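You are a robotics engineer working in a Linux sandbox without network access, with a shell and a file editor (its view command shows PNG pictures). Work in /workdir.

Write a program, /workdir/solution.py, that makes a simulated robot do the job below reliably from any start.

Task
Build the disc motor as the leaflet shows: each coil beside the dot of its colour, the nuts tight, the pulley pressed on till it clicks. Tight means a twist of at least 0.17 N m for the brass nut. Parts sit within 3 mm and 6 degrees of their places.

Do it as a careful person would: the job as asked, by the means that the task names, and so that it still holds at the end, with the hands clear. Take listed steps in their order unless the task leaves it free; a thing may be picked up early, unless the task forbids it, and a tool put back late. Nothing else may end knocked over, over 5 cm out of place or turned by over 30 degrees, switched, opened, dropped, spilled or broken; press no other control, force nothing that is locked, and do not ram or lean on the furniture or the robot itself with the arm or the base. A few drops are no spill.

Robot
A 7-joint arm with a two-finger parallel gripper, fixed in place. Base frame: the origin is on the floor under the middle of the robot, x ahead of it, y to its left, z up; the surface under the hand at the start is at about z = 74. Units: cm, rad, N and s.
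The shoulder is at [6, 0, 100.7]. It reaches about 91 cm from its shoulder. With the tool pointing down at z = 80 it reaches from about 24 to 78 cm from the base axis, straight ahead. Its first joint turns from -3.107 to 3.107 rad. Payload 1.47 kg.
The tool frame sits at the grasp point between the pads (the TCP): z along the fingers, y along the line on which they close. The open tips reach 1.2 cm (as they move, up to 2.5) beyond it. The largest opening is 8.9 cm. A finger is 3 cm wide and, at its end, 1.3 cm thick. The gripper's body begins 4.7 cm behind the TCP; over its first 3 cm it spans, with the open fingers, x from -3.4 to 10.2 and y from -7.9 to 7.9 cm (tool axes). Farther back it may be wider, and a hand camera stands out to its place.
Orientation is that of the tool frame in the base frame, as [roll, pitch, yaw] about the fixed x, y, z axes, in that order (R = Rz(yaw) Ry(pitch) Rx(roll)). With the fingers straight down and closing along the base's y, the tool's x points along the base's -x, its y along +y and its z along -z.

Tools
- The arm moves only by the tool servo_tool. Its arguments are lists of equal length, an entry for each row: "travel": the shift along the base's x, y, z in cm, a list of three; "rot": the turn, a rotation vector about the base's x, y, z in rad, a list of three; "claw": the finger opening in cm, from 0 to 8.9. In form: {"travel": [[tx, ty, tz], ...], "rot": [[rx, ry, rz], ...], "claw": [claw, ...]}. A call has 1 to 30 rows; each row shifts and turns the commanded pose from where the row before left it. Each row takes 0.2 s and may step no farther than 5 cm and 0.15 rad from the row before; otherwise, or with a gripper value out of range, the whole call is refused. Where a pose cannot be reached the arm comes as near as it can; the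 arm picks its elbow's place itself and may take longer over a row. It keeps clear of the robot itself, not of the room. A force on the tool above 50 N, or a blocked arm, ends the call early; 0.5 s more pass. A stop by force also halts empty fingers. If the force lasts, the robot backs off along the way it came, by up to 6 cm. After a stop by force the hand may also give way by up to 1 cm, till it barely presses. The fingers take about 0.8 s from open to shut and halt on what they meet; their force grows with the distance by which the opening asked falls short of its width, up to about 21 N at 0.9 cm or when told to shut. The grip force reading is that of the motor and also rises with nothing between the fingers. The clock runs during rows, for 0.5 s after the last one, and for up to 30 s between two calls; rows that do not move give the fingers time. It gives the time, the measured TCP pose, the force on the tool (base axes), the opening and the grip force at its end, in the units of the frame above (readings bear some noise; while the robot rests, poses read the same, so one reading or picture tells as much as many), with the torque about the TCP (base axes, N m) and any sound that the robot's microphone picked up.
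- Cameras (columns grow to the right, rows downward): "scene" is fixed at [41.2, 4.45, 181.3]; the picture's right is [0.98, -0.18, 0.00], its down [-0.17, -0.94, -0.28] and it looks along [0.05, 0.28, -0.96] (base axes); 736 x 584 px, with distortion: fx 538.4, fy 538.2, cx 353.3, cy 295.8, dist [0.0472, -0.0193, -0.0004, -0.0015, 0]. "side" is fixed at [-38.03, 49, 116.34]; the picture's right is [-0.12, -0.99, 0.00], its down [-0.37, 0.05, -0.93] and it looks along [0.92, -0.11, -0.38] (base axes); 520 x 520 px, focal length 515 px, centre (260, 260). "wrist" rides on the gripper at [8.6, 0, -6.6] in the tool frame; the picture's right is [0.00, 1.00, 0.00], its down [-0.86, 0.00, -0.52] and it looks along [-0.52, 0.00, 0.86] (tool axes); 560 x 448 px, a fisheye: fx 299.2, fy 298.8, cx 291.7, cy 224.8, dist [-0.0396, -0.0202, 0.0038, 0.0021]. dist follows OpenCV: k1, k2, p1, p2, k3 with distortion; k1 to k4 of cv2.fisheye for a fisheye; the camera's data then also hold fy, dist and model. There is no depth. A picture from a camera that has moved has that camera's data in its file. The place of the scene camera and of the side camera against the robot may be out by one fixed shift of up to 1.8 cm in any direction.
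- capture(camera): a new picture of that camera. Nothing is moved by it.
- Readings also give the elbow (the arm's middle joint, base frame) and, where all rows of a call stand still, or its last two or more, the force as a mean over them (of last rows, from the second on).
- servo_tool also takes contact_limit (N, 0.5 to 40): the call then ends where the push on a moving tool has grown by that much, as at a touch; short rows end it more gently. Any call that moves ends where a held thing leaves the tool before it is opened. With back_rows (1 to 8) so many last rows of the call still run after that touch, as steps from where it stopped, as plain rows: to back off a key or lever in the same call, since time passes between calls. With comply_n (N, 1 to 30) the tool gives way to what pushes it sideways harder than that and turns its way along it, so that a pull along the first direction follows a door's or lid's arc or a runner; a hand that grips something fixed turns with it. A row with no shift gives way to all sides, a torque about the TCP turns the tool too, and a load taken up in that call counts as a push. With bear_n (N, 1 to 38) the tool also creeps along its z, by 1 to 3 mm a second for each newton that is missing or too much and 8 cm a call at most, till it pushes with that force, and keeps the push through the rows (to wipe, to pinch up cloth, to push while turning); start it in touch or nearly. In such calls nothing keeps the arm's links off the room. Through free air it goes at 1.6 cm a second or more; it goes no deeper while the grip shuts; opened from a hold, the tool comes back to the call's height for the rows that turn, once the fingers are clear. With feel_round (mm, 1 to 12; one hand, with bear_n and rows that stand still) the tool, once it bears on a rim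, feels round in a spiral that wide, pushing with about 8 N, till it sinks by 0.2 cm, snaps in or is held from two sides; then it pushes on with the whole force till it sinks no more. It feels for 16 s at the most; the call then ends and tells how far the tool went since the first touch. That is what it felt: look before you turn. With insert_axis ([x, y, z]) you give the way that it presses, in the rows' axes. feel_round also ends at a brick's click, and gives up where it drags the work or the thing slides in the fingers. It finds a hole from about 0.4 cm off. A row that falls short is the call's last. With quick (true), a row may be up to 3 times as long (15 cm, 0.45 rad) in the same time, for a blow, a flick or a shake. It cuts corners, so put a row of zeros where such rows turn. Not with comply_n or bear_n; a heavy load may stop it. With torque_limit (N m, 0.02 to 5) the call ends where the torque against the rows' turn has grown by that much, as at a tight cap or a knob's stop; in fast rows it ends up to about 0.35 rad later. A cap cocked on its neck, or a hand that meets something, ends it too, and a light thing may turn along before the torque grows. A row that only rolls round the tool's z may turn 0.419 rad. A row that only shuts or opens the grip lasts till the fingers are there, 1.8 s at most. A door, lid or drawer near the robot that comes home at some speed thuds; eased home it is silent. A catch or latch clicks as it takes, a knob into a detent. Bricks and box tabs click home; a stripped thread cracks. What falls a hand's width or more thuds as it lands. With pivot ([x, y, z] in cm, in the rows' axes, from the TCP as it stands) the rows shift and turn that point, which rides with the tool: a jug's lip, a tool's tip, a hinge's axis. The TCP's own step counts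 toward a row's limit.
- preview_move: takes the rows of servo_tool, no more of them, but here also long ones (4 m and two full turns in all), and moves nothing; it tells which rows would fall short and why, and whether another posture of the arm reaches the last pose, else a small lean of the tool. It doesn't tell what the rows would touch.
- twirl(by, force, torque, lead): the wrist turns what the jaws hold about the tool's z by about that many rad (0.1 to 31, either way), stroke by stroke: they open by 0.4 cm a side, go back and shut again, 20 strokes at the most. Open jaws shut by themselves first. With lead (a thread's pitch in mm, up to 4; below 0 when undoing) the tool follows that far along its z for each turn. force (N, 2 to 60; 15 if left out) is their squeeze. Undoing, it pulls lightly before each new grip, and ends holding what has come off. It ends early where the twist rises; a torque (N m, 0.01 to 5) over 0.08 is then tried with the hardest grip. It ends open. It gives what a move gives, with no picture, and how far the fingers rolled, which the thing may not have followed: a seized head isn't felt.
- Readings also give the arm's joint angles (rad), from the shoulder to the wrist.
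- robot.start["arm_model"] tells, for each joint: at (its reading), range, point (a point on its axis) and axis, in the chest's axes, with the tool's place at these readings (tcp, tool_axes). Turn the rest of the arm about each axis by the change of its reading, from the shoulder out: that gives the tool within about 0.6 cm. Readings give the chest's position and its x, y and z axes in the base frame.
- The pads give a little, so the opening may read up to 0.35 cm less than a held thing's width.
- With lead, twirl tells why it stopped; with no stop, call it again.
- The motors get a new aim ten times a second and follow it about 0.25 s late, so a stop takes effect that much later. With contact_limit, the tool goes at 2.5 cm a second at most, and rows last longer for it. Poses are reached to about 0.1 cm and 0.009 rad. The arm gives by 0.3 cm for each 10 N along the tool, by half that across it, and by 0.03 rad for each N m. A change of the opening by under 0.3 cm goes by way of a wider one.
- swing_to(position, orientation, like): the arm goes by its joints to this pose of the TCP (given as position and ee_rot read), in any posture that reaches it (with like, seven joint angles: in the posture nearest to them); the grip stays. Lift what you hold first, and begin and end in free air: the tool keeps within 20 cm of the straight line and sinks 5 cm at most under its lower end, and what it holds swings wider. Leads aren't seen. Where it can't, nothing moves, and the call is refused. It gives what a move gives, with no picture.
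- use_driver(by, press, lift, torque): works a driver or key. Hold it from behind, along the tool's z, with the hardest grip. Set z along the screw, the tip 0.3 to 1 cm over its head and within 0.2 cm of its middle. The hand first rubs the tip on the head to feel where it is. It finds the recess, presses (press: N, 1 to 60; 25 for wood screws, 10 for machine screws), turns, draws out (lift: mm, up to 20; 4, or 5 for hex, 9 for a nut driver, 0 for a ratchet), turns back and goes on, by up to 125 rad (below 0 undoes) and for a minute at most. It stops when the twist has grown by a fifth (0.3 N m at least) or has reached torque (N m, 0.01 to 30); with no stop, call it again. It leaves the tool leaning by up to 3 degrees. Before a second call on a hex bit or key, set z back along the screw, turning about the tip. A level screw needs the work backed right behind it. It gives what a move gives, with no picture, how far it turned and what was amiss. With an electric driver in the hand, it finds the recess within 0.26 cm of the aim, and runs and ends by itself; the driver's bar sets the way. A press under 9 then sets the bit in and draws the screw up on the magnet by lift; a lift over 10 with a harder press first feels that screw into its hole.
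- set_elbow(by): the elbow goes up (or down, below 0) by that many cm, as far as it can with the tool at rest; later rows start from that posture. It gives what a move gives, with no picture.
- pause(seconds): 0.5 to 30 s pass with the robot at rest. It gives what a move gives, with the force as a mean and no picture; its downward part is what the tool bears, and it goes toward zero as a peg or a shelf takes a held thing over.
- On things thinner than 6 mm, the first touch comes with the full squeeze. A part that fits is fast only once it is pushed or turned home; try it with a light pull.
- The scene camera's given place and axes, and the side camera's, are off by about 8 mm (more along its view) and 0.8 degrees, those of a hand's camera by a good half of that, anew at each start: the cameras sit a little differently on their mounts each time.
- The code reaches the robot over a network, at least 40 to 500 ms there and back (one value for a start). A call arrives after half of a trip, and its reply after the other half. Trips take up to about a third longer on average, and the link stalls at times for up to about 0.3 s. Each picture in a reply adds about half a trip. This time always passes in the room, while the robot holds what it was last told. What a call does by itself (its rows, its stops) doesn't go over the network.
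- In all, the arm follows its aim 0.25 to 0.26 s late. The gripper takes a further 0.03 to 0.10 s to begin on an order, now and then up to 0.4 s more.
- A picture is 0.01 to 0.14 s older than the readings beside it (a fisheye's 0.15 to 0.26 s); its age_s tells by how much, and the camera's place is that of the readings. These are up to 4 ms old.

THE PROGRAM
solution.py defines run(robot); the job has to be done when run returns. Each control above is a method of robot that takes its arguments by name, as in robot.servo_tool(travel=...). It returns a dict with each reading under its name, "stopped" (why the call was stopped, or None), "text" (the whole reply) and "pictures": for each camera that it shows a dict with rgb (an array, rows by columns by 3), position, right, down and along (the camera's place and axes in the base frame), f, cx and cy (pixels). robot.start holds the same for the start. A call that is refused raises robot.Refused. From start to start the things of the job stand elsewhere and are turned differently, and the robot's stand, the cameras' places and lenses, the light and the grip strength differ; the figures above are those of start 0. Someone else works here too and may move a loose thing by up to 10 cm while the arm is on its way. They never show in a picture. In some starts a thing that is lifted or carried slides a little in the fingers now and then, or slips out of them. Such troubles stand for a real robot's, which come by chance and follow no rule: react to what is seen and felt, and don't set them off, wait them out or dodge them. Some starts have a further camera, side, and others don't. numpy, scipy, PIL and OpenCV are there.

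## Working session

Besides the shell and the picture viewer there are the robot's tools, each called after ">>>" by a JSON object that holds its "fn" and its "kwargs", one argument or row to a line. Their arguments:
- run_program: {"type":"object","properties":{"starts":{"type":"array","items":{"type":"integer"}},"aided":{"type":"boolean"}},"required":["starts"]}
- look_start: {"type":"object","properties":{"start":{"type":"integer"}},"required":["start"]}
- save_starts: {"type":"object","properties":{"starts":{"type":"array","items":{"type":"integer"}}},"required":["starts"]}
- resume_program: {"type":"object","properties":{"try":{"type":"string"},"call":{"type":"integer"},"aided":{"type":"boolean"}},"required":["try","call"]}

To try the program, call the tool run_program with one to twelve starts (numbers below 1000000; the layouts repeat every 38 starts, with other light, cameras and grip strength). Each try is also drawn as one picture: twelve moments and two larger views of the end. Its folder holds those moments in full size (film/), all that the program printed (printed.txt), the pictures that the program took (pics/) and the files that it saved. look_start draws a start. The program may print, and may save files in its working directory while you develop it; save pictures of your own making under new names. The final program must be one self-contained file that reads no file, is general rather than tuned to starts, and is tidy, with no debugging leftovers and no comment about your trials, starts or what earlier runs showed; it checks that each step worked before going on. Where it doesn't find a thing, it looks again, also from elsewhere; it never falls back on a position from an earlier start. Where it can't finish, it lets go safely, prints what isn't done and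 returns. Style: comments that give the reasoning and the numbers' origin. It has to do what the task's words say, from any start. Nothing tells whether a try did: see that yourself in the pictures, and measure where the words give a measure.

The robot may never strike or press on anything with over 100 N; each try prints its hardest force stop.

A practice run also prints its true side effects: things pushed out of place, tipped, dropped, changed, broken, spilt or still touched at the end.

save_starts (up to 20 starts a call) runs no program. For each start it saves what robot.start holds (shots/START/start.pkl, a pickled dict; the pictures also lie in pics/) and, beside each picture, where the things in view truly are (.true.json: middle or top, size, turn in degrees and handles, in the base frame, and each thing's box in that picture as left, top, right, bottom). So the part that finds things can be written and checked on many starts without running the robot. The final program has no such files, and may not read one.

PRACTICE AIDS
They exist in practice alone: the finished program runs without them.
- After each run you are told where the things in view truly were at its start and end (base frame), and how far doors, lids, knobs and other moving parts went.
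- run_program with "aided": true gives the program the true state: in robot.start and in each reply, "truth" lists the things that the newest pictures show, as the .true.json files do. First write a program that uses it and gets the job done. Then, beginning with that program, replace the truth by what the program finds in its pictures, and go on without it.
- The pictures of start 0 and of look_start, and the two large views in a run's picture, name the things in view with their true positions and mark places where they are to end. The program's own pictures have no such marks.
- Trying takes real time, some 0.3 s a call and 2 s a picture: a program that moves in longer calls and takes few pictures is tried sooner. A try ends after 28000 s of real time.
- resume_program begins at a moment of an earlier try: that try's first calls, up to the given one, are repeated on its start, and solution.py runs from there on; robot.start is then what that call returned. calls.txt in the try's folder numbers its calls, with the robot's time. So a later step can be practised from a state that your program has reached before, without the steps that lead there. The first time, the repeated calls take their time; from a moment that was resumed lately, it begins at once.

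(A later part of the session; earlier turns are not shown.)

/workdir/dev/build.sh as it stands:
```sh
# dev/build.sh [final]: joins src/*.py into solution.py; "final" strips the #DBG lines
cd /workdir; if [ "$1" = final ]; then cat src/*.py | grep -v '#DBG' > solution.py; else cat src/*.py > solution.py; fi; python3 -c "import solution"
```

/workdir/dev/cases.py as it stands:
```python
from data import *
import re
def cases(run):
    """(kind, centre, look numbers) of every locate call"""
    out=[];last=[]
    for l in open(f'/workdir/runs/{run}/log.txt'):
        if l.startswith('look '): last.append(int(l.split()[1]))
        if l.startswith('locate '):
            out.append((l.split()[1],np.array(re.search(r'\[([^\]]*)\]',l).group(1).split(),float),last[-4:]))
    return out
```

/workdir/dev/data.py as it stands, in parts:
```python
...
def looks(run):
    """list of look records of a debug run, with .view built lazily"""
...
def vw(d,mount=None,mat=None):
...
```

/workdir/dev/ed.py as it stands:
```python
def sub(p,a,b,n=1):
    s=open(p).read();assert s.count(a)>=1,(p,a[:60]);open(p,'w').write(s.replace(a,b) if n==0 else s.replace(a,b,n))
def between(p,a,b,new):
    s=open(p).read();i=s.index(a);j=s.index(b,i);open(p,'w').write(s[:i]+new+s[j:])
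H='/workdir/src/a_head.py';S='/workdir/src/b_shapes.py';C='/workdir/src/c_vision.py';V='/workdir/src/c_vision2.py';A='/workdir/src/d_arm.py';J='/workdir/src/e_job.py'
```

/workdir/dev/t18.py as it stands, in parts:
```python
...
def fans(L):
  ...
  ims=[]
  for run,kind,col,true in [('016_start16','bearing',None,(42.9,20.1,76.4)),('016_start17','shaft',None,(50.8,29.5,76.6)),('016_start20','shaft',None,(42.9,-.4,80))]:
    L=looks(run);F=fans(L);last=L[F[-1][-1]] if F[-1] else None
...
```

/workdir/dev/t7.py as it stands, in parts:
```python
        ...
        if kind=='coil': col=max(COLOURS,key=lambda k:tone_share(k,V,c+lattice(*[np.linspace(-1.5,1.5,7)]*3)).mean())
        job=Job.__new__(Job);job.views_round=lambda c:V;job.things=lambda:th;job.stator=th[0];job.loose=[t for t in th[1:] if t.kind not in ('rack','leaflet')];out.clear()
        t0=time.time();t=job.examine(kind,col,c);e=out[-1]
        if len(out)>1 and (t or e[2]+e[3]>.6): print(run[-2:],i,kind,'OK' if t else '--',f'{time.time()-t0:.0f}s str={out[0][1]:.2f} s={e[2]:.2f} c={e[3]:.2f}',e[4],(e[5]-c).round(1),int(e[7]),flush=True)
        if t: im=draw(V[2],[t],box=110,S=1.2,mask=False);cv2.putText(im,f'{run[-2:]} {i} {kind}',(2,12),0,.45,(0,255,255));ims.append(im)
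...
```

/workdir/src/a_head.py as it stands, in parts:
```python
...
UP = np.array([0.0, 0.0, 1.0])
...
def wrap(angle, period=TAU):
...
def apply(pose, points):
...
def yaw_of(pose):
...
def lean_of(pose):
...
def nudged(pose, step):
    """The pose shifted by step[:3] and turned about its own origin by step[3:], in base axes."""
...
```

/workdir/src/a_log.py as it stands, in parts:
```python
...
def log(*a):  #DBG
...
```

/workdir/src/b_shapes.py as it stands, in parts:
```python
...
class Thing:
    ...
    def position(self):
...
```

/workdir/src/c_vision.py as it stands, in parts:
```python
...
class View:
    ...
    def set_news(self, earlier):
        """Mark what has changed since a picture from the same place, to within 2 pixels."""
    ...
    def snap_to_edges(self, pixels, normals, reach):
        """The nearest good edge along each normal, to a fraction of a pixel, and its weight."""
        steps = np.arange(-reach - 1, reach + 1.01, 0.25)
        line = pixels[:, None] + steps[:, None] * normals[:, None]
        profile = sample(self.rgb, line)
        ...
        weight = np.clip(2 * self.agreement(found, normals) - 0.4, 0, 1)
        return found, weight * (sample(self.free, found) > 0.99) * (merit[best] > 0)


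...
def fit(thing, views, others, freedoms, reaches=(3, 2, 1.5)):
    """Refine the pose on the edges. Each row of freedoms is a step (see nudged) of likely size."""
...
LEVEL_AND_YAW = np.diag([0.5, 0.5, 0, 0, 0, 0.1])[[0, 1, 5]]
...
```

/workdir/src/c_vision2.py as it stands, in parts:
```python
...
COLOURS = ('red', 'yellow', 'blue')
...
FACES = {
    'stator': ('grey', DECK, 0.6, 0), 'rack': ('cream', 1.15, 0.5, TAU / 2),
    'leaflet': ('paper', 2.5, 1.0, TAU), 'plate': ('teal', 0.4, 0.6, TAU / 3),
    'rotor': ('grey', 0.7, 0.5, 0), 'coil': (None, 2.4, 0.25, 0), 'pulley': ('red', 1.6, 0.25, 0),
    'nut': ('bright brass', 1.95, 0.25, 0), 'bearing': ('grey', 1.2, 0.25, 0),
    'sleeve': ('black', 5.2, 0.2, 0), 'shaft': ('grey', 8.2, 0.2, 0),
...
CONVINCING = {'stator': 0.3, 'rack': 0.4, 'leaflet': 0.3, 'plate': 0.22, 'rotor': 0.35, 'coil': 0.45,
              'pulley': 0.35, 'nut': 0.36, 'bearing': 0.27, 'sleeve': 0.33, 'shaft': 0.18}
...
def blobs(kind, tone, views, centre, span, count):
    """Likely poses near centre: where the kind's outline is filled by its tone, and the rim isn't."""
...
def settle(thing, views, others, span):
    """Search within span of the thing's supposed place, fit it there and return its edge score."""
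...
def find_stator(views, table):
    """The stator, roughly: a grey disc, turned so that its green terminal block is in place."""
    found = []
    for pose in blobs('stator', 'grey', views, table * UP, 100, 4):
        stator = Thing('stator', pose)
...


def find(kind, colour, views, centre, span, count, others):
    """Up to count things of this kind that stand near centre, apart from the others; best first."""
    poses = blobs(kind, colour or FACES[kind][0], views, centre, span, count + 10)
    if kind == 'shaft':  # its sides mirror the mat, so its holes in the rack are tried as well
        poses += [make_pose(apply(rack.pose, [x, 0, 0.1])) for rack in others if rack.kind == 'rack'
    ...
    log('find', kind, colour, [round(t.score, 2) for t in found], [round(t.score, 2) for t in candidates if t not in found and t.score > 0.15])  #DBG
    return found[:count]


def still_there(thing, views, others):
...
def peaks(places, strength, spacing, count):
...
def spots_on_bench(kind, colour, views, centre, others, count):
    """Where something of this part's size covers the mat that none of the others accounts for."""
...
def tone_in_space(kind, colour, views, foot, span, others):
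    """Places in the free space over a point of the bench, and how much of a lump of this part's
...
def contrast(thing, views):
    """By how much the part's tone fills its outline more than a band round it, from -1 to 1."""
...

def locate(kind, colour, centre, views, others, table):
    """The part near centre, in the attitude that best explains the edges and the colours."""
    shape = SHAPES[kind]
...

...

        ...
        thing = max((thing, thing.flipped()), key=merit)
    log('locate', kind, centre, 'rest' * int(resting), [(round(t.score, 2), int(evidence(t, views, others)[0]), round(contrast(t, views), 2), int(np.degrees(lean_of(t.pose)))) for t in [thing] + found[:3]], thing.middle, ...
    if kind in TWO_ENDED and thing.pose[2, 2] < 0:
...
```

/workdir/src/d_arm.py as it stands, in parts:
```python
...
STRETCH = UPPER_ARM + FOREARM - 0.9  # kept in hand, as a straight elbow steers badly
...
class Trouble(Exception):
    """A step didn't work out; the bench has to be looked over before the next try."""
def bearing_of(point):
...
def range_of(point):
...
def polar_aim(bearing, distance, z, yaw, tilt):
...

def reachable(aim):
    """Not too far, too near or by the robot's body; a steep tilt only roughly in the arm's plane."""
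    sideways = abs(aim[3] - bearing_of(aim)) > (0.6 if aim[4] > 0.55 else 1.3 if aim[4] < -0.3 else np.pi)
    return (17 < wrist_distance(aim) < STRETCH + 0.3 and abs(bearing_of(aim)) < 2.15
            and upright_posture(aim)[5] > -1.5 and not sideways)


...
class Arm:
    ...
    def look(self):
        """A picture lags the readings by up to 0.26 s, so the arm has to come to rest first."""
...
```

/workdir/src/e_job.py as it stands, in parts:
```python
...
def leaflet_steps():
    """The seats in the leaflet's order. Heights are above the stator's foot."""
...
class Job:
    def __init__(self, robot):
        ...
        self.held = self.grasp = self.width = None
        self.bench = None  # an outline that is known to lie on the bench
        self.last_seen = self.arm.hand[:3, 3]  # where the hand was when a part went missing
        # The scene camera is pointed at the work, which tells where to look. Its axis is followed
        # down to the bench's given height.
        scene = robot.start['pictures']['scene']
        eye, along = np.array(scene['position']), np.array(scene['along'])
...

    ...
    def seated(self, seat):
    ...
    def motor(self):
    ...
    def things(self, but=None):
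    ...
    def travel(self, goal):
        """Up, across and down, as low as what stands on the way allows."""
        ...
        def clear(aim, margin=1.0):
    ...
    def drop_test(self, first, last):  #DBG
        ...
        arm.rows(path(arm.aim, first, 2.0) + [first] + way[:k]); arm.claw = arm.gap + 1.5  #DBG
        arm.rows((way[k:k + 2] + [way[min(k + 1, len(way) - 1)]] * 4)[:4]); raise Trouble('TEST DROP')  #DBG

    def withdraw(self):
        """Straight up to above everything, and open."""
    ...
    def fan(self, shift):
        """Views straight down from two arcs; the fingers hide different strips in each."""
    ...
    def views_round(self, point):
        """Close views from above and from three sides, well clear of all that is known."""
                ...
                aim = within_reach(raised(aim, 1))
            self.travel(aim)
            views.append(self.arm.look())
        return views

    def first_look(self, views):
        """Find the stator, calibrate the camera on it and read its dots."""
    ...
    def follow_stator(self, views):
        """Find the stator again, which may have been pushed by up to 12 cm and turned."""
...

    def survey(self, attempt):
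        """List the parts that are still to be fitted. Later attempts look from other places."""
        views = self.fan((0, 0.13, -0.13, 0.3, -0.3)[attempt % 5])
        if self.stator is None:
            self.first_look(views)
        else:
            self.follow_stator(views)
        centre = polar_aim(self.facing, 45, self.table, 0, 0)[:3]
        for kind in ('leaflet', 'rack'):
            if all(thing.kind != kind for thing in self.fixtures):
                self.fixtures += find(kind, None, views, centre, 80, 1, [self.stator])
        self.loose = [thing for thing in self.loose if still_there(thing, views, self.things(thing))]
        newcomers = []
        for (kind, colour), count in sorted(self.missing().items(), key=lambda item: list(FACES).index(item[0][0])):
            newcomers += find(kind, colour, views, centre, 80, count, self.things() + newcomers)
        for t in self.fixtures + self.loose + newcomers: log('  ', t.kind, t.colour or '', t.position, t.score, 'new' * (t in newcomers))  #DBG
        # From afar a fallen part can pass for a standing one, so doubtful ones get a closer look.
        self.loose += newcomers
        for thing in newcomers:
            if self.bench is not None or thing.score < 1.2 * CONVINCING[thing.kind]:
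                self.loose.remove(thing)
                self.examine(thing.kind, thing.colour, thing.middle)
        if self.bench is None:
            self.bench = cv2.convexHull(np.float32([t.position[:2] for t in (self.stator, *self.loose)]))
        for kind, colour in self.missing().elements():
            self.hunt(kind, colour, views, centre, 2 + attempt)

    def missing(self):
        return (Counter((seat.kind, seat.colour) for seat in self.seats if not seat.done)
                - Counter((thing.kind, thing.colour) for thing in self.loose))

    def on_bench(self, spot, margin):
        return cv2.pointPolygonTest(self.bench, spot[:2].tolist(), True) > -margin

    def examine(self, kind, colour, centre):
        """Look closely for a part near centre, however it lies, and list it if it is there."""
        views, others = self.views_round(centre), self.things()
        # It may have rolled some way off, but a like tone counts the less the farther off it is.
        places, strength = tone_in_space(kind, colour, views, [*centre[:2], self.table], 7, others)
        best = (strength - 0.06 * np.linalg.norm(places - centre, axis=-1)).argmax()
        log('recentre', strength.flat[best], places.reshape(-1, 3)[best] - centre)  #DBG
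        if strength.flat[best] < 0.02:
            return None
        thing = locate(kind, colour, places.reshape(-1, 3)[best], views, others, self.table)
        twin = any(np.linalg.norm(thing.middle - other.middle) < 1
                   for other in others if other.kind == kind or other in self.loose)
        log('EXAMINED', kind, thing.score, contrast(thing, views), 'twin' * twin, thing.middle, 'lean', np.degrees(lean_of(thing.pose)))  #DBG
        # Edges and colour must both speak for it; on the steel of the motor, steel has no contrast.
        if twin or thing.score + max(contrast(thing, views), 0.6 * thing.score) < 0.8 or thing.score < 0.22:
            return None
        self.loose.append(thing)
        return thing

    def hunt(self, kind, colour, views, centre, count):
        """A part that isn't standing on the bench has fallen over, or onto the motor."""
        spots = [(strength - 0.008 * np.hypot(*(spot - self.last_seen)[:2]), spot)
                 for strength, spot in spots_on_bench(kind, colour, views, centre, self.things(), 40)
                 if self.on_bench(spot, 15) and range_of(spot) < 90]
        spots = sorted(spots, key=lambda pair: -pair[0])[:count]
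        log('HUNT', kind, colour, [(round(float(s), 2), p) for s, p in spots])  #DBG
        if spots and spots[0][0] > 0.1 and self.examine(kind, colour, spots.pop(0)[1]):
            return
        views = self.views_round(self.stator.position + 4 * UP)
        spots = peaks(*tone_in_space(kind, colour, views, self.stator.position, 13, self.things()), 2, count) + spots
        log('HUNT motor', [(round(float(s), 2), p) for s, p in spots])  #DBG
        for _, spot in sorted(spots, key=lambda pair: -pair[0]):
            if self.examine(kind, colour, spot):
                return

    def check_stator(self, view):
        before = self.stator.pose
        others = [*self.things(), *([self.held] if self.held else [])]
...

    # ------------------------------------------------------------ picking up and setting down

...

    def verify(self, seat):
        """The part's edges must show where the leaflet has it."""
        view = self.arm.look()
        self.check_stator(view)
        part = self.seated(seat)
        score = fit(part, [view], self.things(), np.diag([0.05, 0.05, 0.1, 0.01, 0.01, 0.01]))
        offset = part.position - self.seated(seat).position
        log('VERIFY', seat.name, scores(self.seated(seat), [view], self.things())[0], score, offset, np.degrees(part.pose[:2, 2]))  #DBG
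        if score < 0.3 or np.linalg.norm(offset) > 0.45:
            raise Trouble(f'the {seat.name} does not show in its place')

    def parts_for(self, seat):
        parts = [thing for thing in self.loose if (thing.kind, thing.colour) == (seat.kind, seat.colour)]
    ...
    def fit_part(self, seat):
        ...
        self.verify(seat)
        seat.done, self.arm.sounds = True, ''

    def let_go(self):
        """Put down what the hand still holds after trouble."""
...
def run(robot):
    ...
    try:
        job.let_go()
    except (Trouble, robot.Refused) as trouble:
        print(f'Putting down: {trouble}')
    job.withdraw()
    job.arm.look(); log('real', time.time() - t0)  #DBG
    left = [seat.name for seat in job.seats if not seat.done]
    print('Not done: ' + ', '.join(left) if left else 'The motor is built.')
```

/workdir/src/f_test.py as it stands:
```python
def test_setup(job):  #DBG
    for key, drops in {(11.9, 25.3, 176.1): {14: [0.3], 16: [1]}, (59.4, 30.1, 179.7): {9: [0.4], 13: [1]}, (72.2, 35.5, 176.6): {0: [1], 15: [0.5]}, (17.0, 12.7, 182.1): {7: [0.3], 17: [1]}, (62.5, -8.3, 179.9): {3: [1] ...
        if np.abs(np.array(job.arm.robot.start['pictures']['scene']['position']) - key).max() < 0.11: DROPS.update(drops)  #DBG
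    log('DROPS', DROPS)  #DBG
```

```bash
cd /workdir/dev && python3 - <<'E'
from ed import *
sub(A,"def reachable(aim):","def reachable(aim, slack=0.0):")
sub(A,"< STRETCH + 0.3 and abs(bearing_of","< STRETCH + slack and abs(bearing_of")
sub(J,'''            self.travel(aim)
            views.append(self.arm.look())
        return views
''','''            if reachable(aim, slack=0.3):
                self.travel(aim)
                views.append(self.arm.look())
        return views
''')
sub(J,'''        self.bench = None  # an outline that is known to lie on the bench
        self.last_seen = self.arm.hand[:3, 3]  # where the hand was when a part went missing
''','''        self.bench = None  # an outline that is known to lie on the bench
        self.first_views = []
        # For finding a part again: where the hand lost it, and the places searched in vain.
        self.last_seen, self.searched = self.arm.hand[:3, 3], []
''')
between(J,"    def survey(self, attempt):","    def missing(self):",'''    def survey(self, attempt):
        """List the parts that are still to be fitted. The first attempt after trouble repeats the
        opening views, which shows what has changed; later ones look from other places."""
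        views = self.fan((0, 0, 0.13, -0.13, 0.3, -0.3)[attempt % 6])
        if self.stator is None:
            self.first_look(views)
            self.first_views = views
        else:
            self.follow_stator(views)
            for view, earlier in product(views, self.first_views):
                if np.linalg.norm(view.eye - earlier.eye) < 0.5:
                    view.set_news(earlier)
        centre = polar_aim(self.facing, 45, self.table, 0, 0)[:3]
        for kind in ('leaflet', 'rack'):
            if all(thing.kind != kind for thing in self.fixtures):
                self.fixtures += find(kind, None, views, centre, 80, 1, [self.stator])
        self.loose = [thing for thing in self.loose if still_there(thing, views, self.things(thing))]
        newcomers = []
        for (kind, colour), count in sorted(self.missing().items(), key=lambda item: list(FACES).index(item[0][0])):
            found = find(kind, colour, views, centre, 80, self.things() + newcomers)
            newcomers += [thing for thing in found if self.on_bench(thing.position, 20)][:count]
        for t in self.fixtures + self.loose + newcomers: log('  ', t.kind, t.colour or '', t.position, t.score, 'new' * (t in newcomers))  #DBG
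        # From afar a fallen part can pass for a standing one, so doubtful ones get a closer look.
        self.loose += newcomers
        for thing in newcomers:
            if self.bench is not None or thing.score < 1.2 * CONVINCING[thing.kind]:
                self.loose.remove(thing)
                self.examine(thing.kind, thing.colour, thing.middle)
        if self.bench is None:
            self.bench = cv2.convexHull(np.float32([t.position[:2] for t in (self.stator, *self.loose)]))
        for kind, colour in self.missing().elements():
            self.hunt(kind, colour, views, centre)

''')
between(J,"    def on_bench(self, spot, margin):","    # ------------------------------------------------------------ picking up",'''    def on_bench(self, spot, margin):
        if abs(bearing_of(spot)) > 2.15 or range_of(spot) > 95:
            return False
        return self.bench is None or cv2.pointPolygonTest(self.bench, spot[:2].tolist(), True) > -margin

    def open_seats(self, kind):
        """Poses in which a part of this kind may sit in a seat: home, or not yet pushed or screwed down."""
        return [nudged(self.seated(seat).pose, [0, 0, rise, 0, 0, 0]) for rise in (0, 0.3, 0.6)
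                for seat in self.seats if seat.kind == kind and not seat.done]

    def examine(self, kind, colour, centre):
        """Look closely for a part near centre, however it lies, and list it if it is there."""
        views, others = self.views_round(centre), self.things()
        self.searched.append(centre)
        if len(views) < 2:
            return None
        # It may have rolled some way off, but a like tone counts the less the farther off it is.
        places, strength = tone_in_space(kind, colour, views, [*centre[:2], self.table], 7, others)
        best = (strength / (1 + (np.linalg.norm(places - centre, axis=-1) / 2) ** 2)).argmax()
        log('recentre', strength.flat[best], places.reshape(-1, 3)[best] - centre)  #DBG
        if strength.flat[best] < 0.01:
            return None
        thing = locate(kind, colour, places.reshape(-1, 3)[best], views, others, self.table, self.open_seats(kind))
        twin = any(np.linalg.norm(thing.middle - other.middle) < 1
                   for other in others if other.kind == kind or other in self.loose)
        log('EXAMINED', kind, thing.score, contrast(thing, views), 'twin' * twin, thing.middle, 'lean', np.degrees(lean_of(thing.pose)))  #DBG
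        # Edges and colour must both speak for it, or else the edges very clearly: on the steel of
        # the motor, steel has no contrast.
        both = thing.score > 0.22 and thing.score + contrast(thing, views) > 0.8
        if twin or not (both or thing.score > 1.7 * CONVINCING[kind]):
            return None
        self.searched.pop()
        self.loose.append(thing)
        return thing

    def hunt(self, kind, colour, views, centre):
        """A part that isn't standing on the bench has fallen over, or onto the motor."""
        def promise(pair):
            strength, spot = pair
            tries = sum(np.linalg.norm(spot - searched) < 2.5 for searched in self.searched)
            return strength * 0.25 ** tries / (1 + (np.hypot(*(spot - self.last_seen)[:2]) / 12) ** 2)

        def on_motor(views):
            return peaks(*tone_in_space(kind, colour, views, self.stator.position, 13, self.things()), 2, 6)

        def found_among(spots):
            log('HUNT', kind, colour, [(round(float(s), 2), round(float(promise((s, p))), 3), p.round(1)) for s, p in sorted(spots, key=promise)[::-1][:5]])  #DBG
            return any(self.examine(kind, colour, max(spots, key=promise)[1]) for _ in spots[:2])

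        bench = [pair for pair in spots_on_bench(kind, colour, views, centre, self.things(), 40)
                 if self.on_bench(pair[1], 20)]
        if not found_among(bench + on_motor(views)):
            found_among(bench + on_motor(self.views_round(self.stator.position + 4 * UP)))

    def track_stator(self, view, part=None):
        """Follow a small shift of the stator; part is one more thing that hides it. Once the plate
        is on, some views show little of the stator itself, and the plate stands in."""
        guides = [thing for thing in self.motor() if thing.kind in ('stator', 'plate')]
        for search, guide in product((False, True), guides):
            seen = Thing(guide.kind, guide.pose)
            others = [thing for thing in (*self.things(), part) if thing and thing.kind != guide.kind]
            score = settle(seen, [view], others, 1.5) if search else fit(seen, [view], others, LEVEL_AND_YAW)
            log('stator', score, guide.kind, search, seen.position - guide.position, np.degrees(wrap(yaw_of(seen.pose) - yaw_of(guide.pose))))  #DBG
            if score > 0.3:
                self.stator.pose = seen.pose @ np.linalg.inv(guide.pose) @ self.stator.pose
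                return True
        return False

    def check_stator(self, view):
        if not self.track_stator(view, self.held):
            raise Trouble('the stator is not where it was')

''')
between(J,"    def verify(self, seat):","    def parts_for(",'''    def verify(self, seat):
        """The part's edges must show where the leaflet has it."""
        view = self.arm.look()
        self.track_stator(view, self.seated(seat))
        seen = self.seated(seat); log('VERIFY', seat.name, settle(seen, [view], self.things(), 0.4), seen.position - self.seated(seat).position)  #DBG
        if not still_there(self.seated(seat), [view], self.things()):
            raise Trouble(f'the {seat.name} does not show in its place')

''')
sub(J,"        seat.done, self.arm.sounds = True, ''\n","        seat.done, self.arm.sounds, self.searched = True, '', []\n")
sub(J,"* 4)[:4]); raise Trouble('TEST DROP')","* 4)[:4]); self.held = None; raise Trouble('TEST DROP')")
sub(J,'''    try:
        job.let_go()
    except (Trouble, robot.Refused) as trouble:
        print(f'Putting down: {trouble}')
    job.withdraw()
''','''    for step in (job.let_go, job.withdraw):
        try:
            step()
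        except (Trouble, robot.Refused) as trouble:
            print(f'At the end: {trouble}')
''')
# --- vision
sub(V,'''def find(kind, colour, views, centre, span, count, others):
    """Up to count things of this kind that stand near centre, apart from the others; best first."""
    poses = blobs(kind, colour or FACES[kind][0], views, centre, span, count + 10)
''','''def find(kind, colour, views, centre, others):
    """The things of this kind that stand within 80 cm of centre, apart from the others; best first."""
    poses = blobs(kind, colour or FACES[kind][0], views, centre, 80, 13)
''')
sub(V,"    return found[:count]\n","    return found\n")
sub(J,"find(kind, None, views, centre, 80, 1, [self.stator])","find(kind, None, views, centre, [self.stator])[:1]")
sub(J,"find(kind, colour, views, centre, 80, self.things() + newcomers)","find(kind, colour, views, centre, self.things() + newcomers)")
sub(V,'''def locate(kind, colour, centre, views, others, table):
    """The part near centre, in the attitude that best explains the edges and the colours."""''','''def locate(kind, colour, centre, views, others, table, guesses):
    """The part near centre, in the attitude that best explains the edges and the colours.
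    The guesses are poses that are tried besides those that the search brings up."""''')
sub(V,'''    found = []
    for _, pose in sorted(tries''','''    found = [Thing(kind, pose, colour) for pose in guesses if np.linalg.norm(apply(pose, shape.middle) - centre) < 3]
    for _, pose in sorted(tries''')
sub(V,"for t in [thing] + found[:3]]","for t in [thing] + found[-5:-2]]")
sub('/workdir/dev/t7.py',"job.stator=th[0];","job.stator=th[0];job.searched=[];job.seats=leaflet_steps();[setattr(s,'done',True) for s in job.seats[:[t.kind in('rack','leaflet') for t in th].index(True)-1]];")
E
python3 mktest.py; bash build.sh; cd /workdir/dev; (python3 t7.py 016_start{1,13,15,16,17} > /tmp/a.txt 2>&1 &  python3 t7.py 016_start{19,20,21,25,34} 015_start{3,5,8,10} > /tmp/b.txt 2>&1; wait); cat /tmp/a.txt /tmp/b.txt
```

```text
t1 0 coil OK 4s str=0.54 s=0.71 c=0.86  [-0.2 -0.2 -0.4] 0
t1 1 coil OK 3s str=0.46 s=0.71 c=0.82  [-0.2 -0.2 -0.4] 0
t1 2 bearing OK 4s str=0.77 s=0.73 c=0.76  [-0.1  0.  -0.2] 0
t1 3 nut -- 3s str=0.64 s=0.26 c=0.42  [-0.1 -0.1  0.5] 85
t1 4 nut OK 17s str=0.20 s=0.61 c=0.68  [-0.2 -0.3 -1.3] 1
13 0 nut OK 3s str=0.26 s=0.69 c=0.71  [-0.2 -0.2 -0.2] 0
13 1 nut -- 14s str=0.02 s=0.36 c=0.60 twin [ 0.3  0.1 -1.7] 178
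13 2 nut OK 14s str=0.19 s=0.62 c=0.63  [ 0.  -0.2 -0.7] 1
17 0 coil OK 3s str=0.53 s=0.73 c=0.87  [-0.3 -0.2  0. ] 0
19 0 nut OK 4s str=0.45 s=0.38 c=0.84  [ 0.1 -0.1  0.4] 89
19 1 nut OK 3s str=0.27 s=0.64 c=0.71  [-0.2 -0.2 -0.2] 0
20 0 coil OK 11s str=0.29 s=0.68 c=0.69  [ 0.4  0.5 -1. ] 0
25 0 bearing OK 4s str=0.78 s=0.70 c=0.74  [-0.2  0.2  0.2] 0
34 0 coil OK 3s str=0.57 s=0.70 c=0.92  [-0.2  0.2  0. ] 0
t3 0 nut OK 3s str=0.27 s=0.69 c=0.72  [-0.3  0.2 -0.1] 0
t3 1 bearing OK 4s str=0.68 s=0.70 c=0.77  [-3.7  0.3 -0.8] 0
t3 2 bearing OK 4s str=0.78 s=0.73 c=0.68  [0. 0. 0.] 0
t3 3 shaft OK 4s str=0.08 s=0.32 c=0.57  [-0.5  0.1 -0. ] 93
t3 4 coil OK 3s str=0.56 s=0.52 c=0.82  [-0.2 -0.2 -0.1] 89
t3 6 nut OK 4s str=0.47 s=0.61 c=0.78  [-2.8 -3.9 -0.2] 179
t3 7 nut OK 3s str=0.25 s=0.59 c=0.67  [-0.1 -0.   0. ] 179
t5 0 bearing OK 3s str=0.61 s=0.71 c=0.87  [ 1.5  1.5 -0.8] 0
t5 1 coil OK 3s str=0.47 s=0.68 c=0.87  [-2.6 -3.1 -0.4] 0
t5 2 coil OK 4s str=0.51 s=0.68 c=0.87  [0. 0. 0.] 0
t5 3 nut OK 3s str=0.27 s=0.54 c=0.70  [-2.6 -1.5 -0.1] 179
t5 4 nut OK 3s str=0.28 s=0.54 c=0.71  [-0.3  0.3 -0.1] 178
t5 8 nut -- 12s str=0.11 s=0.39 c=0.26  [ 4.7  7.1 -2.9] 69
t5 10 nut OK 14s str=0.02 s=0.22 c=0.79  [8.6 1.9 0.7] 176
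t8 0 nut OK 4s str=0.29 s=0.54 c=0.70  [-1.4 -2.3 -0.1] 179
t8 3 nut -- 13s str=0.12 s=0.46 c=0.24  [-2.6  2.  -3.4] 90
t8 5 nut -- 11s str=0.11 s=0.46 c=0.24  [ 2.1 -2.2 -3. ] 90
t8 7 nut -- 3s str=0.57 s=0.25 c=0.41  [-5.6  0.2  0.1] 98
10 0 nut OK 3s str=0.42 s=0.34 c=0.81  [-0.5  1.   0. ] 89
10 1 rotor OK 1s str=0.66 s=0.62 c=0.82  [ 0. -0. -0.] 0
10 2 nut OK 3s str=0.43 s=0.38 c=0.82  [ 0.2 -0.   0.3] 88
10 3 coil OK 3s str=0.61 s=0.71 c=0.92  [ 0. -0. -0.] 0
10 5 bearing OK 4s str=0.77 s=0.73 c=0.75  [ 0.2  0.1 -0.3] 0
10 8 nut -- 12s str=0.09 s=0.41 c=0.22  [-0.  -2.2 -2.6] 91
10 12 nut OK 3s str=0.42 s=0.36 c=0.83  [-0.  -0.6  0. ] 89
10 16 nut -- 11s str=0.11 s=0.39 c=0.22  [ 3.2 -1.9 -3.8] 92
```

```bash
cd /workdir/dev && python3 - <<'E'
from ed import *
sub(J,'''        if strength.flat[best] < 0.01:
            return None
        thing = locate(kind, colour, places.reshape(-1, 3)[best], views, others, self.table, self.open_seats(kind))
''','''        spot = places.reshape(-1, 3)[best]
        if strength.flat[best] > 0.01 and np.linalg.norm(spot - centre) > 5:
            views = self.views_round(spot)
        if strength.flat[best] < 0.01 or len(views) < 2:
            return None
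        thing = locate(kind, colour, spot, views, others, self.table, self.open_seats(kind))
''')
E
cat > t20.py <<'E'
from cases import *
import data
out=[]
data.log=lambda *a: out.append(a)
ims=[]
for run,kind in [('016_start15','sleeve'),('016_start16','bearing'),('016_start17','shaft'),('016_start20','shaft')][int(sys.argv[1])::2]:
    L=looks(run);last=[];seen=[];trav=[]
    for l in open(f'/workdir/runs/{run}/log.txt'):
        if l.startswith('look '): last.append(int(l.split()[1]))
        if l.startswith('recentre') and last[-1]>25:
            ls=last[-4:];c=L[ls[1]]['tcp']-[0,0,10.5];c[2]=min(c[2],78)
            if any(np.linalg.norm(c-d)<2 for d in seen): continue
            seen.append(c)
            V=[vw(L[n]) for n in ls];th=V[0].things
            job=Job.__new__(Job);job.views_round=lambda c:V;job.things=lambda:th;job.stator=th[0];job.searched=[];job.seats=leaflet_steps();[setattr(s,'done',True) for s in job.seats[:[t.kind in('rack','leaflet') for t in th].index(True)-1]];job.loose=[t for t in th[1:] if t.kind not in ('rack','leaflet')];out.clear()
            t0=time.time();t=job.examine(kind,None,c);e=out[-1]
            if len(out)>1: print(run[-2:],ls[0],kind,c.round(1),'OK' if t else '--',f'{time.time()-t0:.0f}s str={out[0][1]:.2f} s={e[2]:.2f} c={e[3]:.2f}',e[4],e[5].round(1),int(e[7]),flush=True)
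            else: print(run[-2:],ls[0],kind,c.round(1),'weak',round(out[0][1],3))
E
(python3 t20.py 0 > /tmp/a.txt 2>&1 &  python3 t20.py 1 > /tmp/b.txt 2>&1; wait); cat /tmp/a.txt /tmp/b.txt
```

```text
17 42 shaft [30.5 38.2 75.2] -- 19s str=0.01 s=0.23 c=0.00  [35.5 46.8 85.4] 13
17 76 shaft [55.3 45.8 78. ] -- 16s str=0.27 s=0.19 c=0.34  [54.4 47.1 78.1] 30
17 84 shaft [48.9 21.3 78. ] -- 16s str=0.21 s=0.12 c=0.18  [49.8 19.4 76.3] 82
17 88 shaft [61.7 32.2 78. ] -- 16s str=0.31 s=0.10 c=0.12  [64.3 39.5 80.6] 101
17 96 shaft [60.9 40.  78. ] -- 18s str=0.25 s=0.09 c=0.30  [62.2 40.  77. ] 81
17 100 shaft [50.2 31.7 74.9] OK 18s str=0.16 s=0.38 c=0.37  [50.7 29.6 76.6] 93
17 135 shaft [50.9 15.8 78. ] -- 28s str=0.37 s=0.10 c=0.24  [50.5 16.5 76.5] 69
17 152 shaft [30.4 66.  78. ] weak 0.001
17 180 shaft [47.3 27.8 78. ] -- 28s str=0.36 s=0.16 c=0.28  [45.5 29.1 76.2] 71
17 225 shaft [44.9 17.  78. ] -- 26s str=0.35 s=0.07 c=0.26  [43.4 16.5 77. ] 61
17 282 shaft [55.3 20.2 78. ] -- 20s str=0.35 s=0.05 c=0.22  [56.7 21.3 76.1] 79
16 45 bearing [58.3 43.6 78. ] -- 12s str=0.54 s=0.32 c=0.21  [60.3 45.  75.4] 89
20 47 shaft [40.  3. 78.] -- 16s str=0.36 s=0.08 c=0.27  [38.1  4.1 77.8] 136
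20 79 shaft [70.6 20.1 78. ] -- 17s str=0.19 s=0.14 c=0.23  [71.4 19.9 75.7] 96
20 108 shaft [30. -3. 78.] -- 16s str=0.28 s=0.11 c=0.21  [27.3 -1.6 75. ] 71
```

```bash
cd /workdir/dev && cat > t21.py <<'E'
from t18 import *
import data
data.log=lambda *a: None
for run in sys.argv[1:]:
    L=looks(run);F=fans(L);m=L[20]['mount'];mat=L[20]['mat'];V=[vw(L[n],m,mat) for n in F[0]];th=vw(L[20]).things;st=th[0]
    centre=np.array([*np.mean([v.eye[:2] for v in V],0),st.position[2]]);t0=time.time()
    fx=[]
    for kind in ('leaflet','rack'): fx+=find(kind,None,V,centre,[st])[:1]
    new=[];out=[]
    for kind,col,n in [('plate',None,1),('rotor',None,1),*[('coil',c,2) for c in COLOURS],('pulley',None,1),('nut',None,3),('bearing',None,2),('sleeve',None,3),('shaft',None,1)]:
        f=find(kind,col,V,centre,[st]+fx+new);new+=f[:n];out.append(f"{kind[:3]}:"+','.join(f'{t.score:.2f}' for t in f[:n])+('!' if len(f)<n else '')+(f'+{f[n].score:.2f}' if len(f)>n else ''))
    print(run[-2:],len(fx),' '.join(out),f'{time.time()-t0:.0f}s',flush=True)
E
(python3 t21.py 016_start{1,13,15,16,17} > /tmp/a.txt 2>&1 &  python3 t21.py 016_start{19,20,21,25,34} > /tmp/b.txt 2>&1; wait); cat /tmp/a.txt /tmp/b.txt; ls ../shots | tr '\n' ' '
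```

```text
t1 2 pla:0.39 rot:0.62 coi:0.74,0.72 coi:0.68,0.67 coi:0.67,0.67 pul:0.69 nut:0.63,0.62,0.61 bea:0.45,0.38 sle:0.65,0.61,0.60 sha:0.37+0.23 30s
13 2 pla:0.37 rot:0.60 coi:0.69,0.69 coi:0.69,0.65 coi:0.65,0.65 pul:0.63 nut:0.63,0.60,0.59 bea:0.44,0.42 sle:0.66,0.63,0.62 sha:0.37 29s
15 2 pla:0.36 rot:0.65 coi:0.72,0.71 coi:0.68,0.67 coi:0.70,0.62 pul:0.65 nut:0.59,0.54,0.49 bea:0.47,0.43 sle:0.67,0.65,0.59 sha:0.39+0.25 30s
16 2 pla:0.37 rot:0.59 coi:0.70,0.67 coi:0.67,0.62 coi:0.71,0.66 pul:0.67 nut:0.61,0.59,0.53 bea:0.40,0.35 sle:0.62,0.56,0.56+0.35 sha:0.31 23s
17 2 pla:0.38 rot:0.60 coi:0.71,0.68 coi:0.70,0.65 coi:0.67,0.62 pul:0.66 nut:0.63,0.59,0.56+0.42 bea:0.46,0.40 sle:0.65,0.62,0.57 sha:0.36 23s
19 2 pla:0.39 rot:0.59 coi:0.72,0.72 coi:0.69,0.66 coi:0.68,0.68 pul:0.66 nut:0.59,0.58,0.50 bea:0.48,0.47 sle:0.69,0.69,0.60 sha:0.37 33s
20 2 pla:0.38 rot:0.62 coi:0.70,0.70 coi:0.61,0.61 coi:0.66,0.65 pul:0.64 nut:0.61,0.58,0.56 bea:0.41,0.40 sle:0.63,0.63,0.55 sha:0.39 28s
21 2 pla:0.36 rot:0.66 coi:0.69,0.68 coi:0.70,0.67 coi:0.69,0.64 pul:0.67 nut:0.61,0.58,0.50 bea:0.45,0.43 sle:0.61,0.59,0.55 sha:0.37 27s
25 2 pla:0.39 rot:0.68 coi:0.69,0.69 coi:0.69,0.68 coi:0.65,0.65 pul:0.59 nut:0.60,0.55,0.46 bea:0.41,0.40 sle:0.59,0.53,0.53+0.33 sha:0.27 25s
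34 2 pla:0.33 rot:0.60 coi:0.70,0.69 coi:0.68,0.67 coi:0.69,0.68 pul:0.62 nut:0.61,0.61,0.55 bea:0.43,0.40 sle:0.64,0.64,0.64 sha:0.39 23s
0 1 10 11 12 13 14 15 16 17 18 19 2 20 21 22 23 24 25 26 27 28 29 3 30 31 32 33 34 35 36 37 4 5 6 7 8 9 
```

```bash
cd /workdir
python3 dev/mktest.py "{15:{9:[0.4],13:[1]},16:{0:[1],15:[0.5]},17:{7:[0.3],17:[1]},20:{3:[1],10:[1]},23:{7:[1],12:[0.5]},24:{8:[1],11:[0.7]},26:{12:[1],5:[0.8]},27:{8:[0.5],14:[1],17:[0.5]}}" && bash dev/build.sh && python3 -m pyflakes solution.py 2>&1 | head
```

```text
python3.13: No module named pyflakes
```

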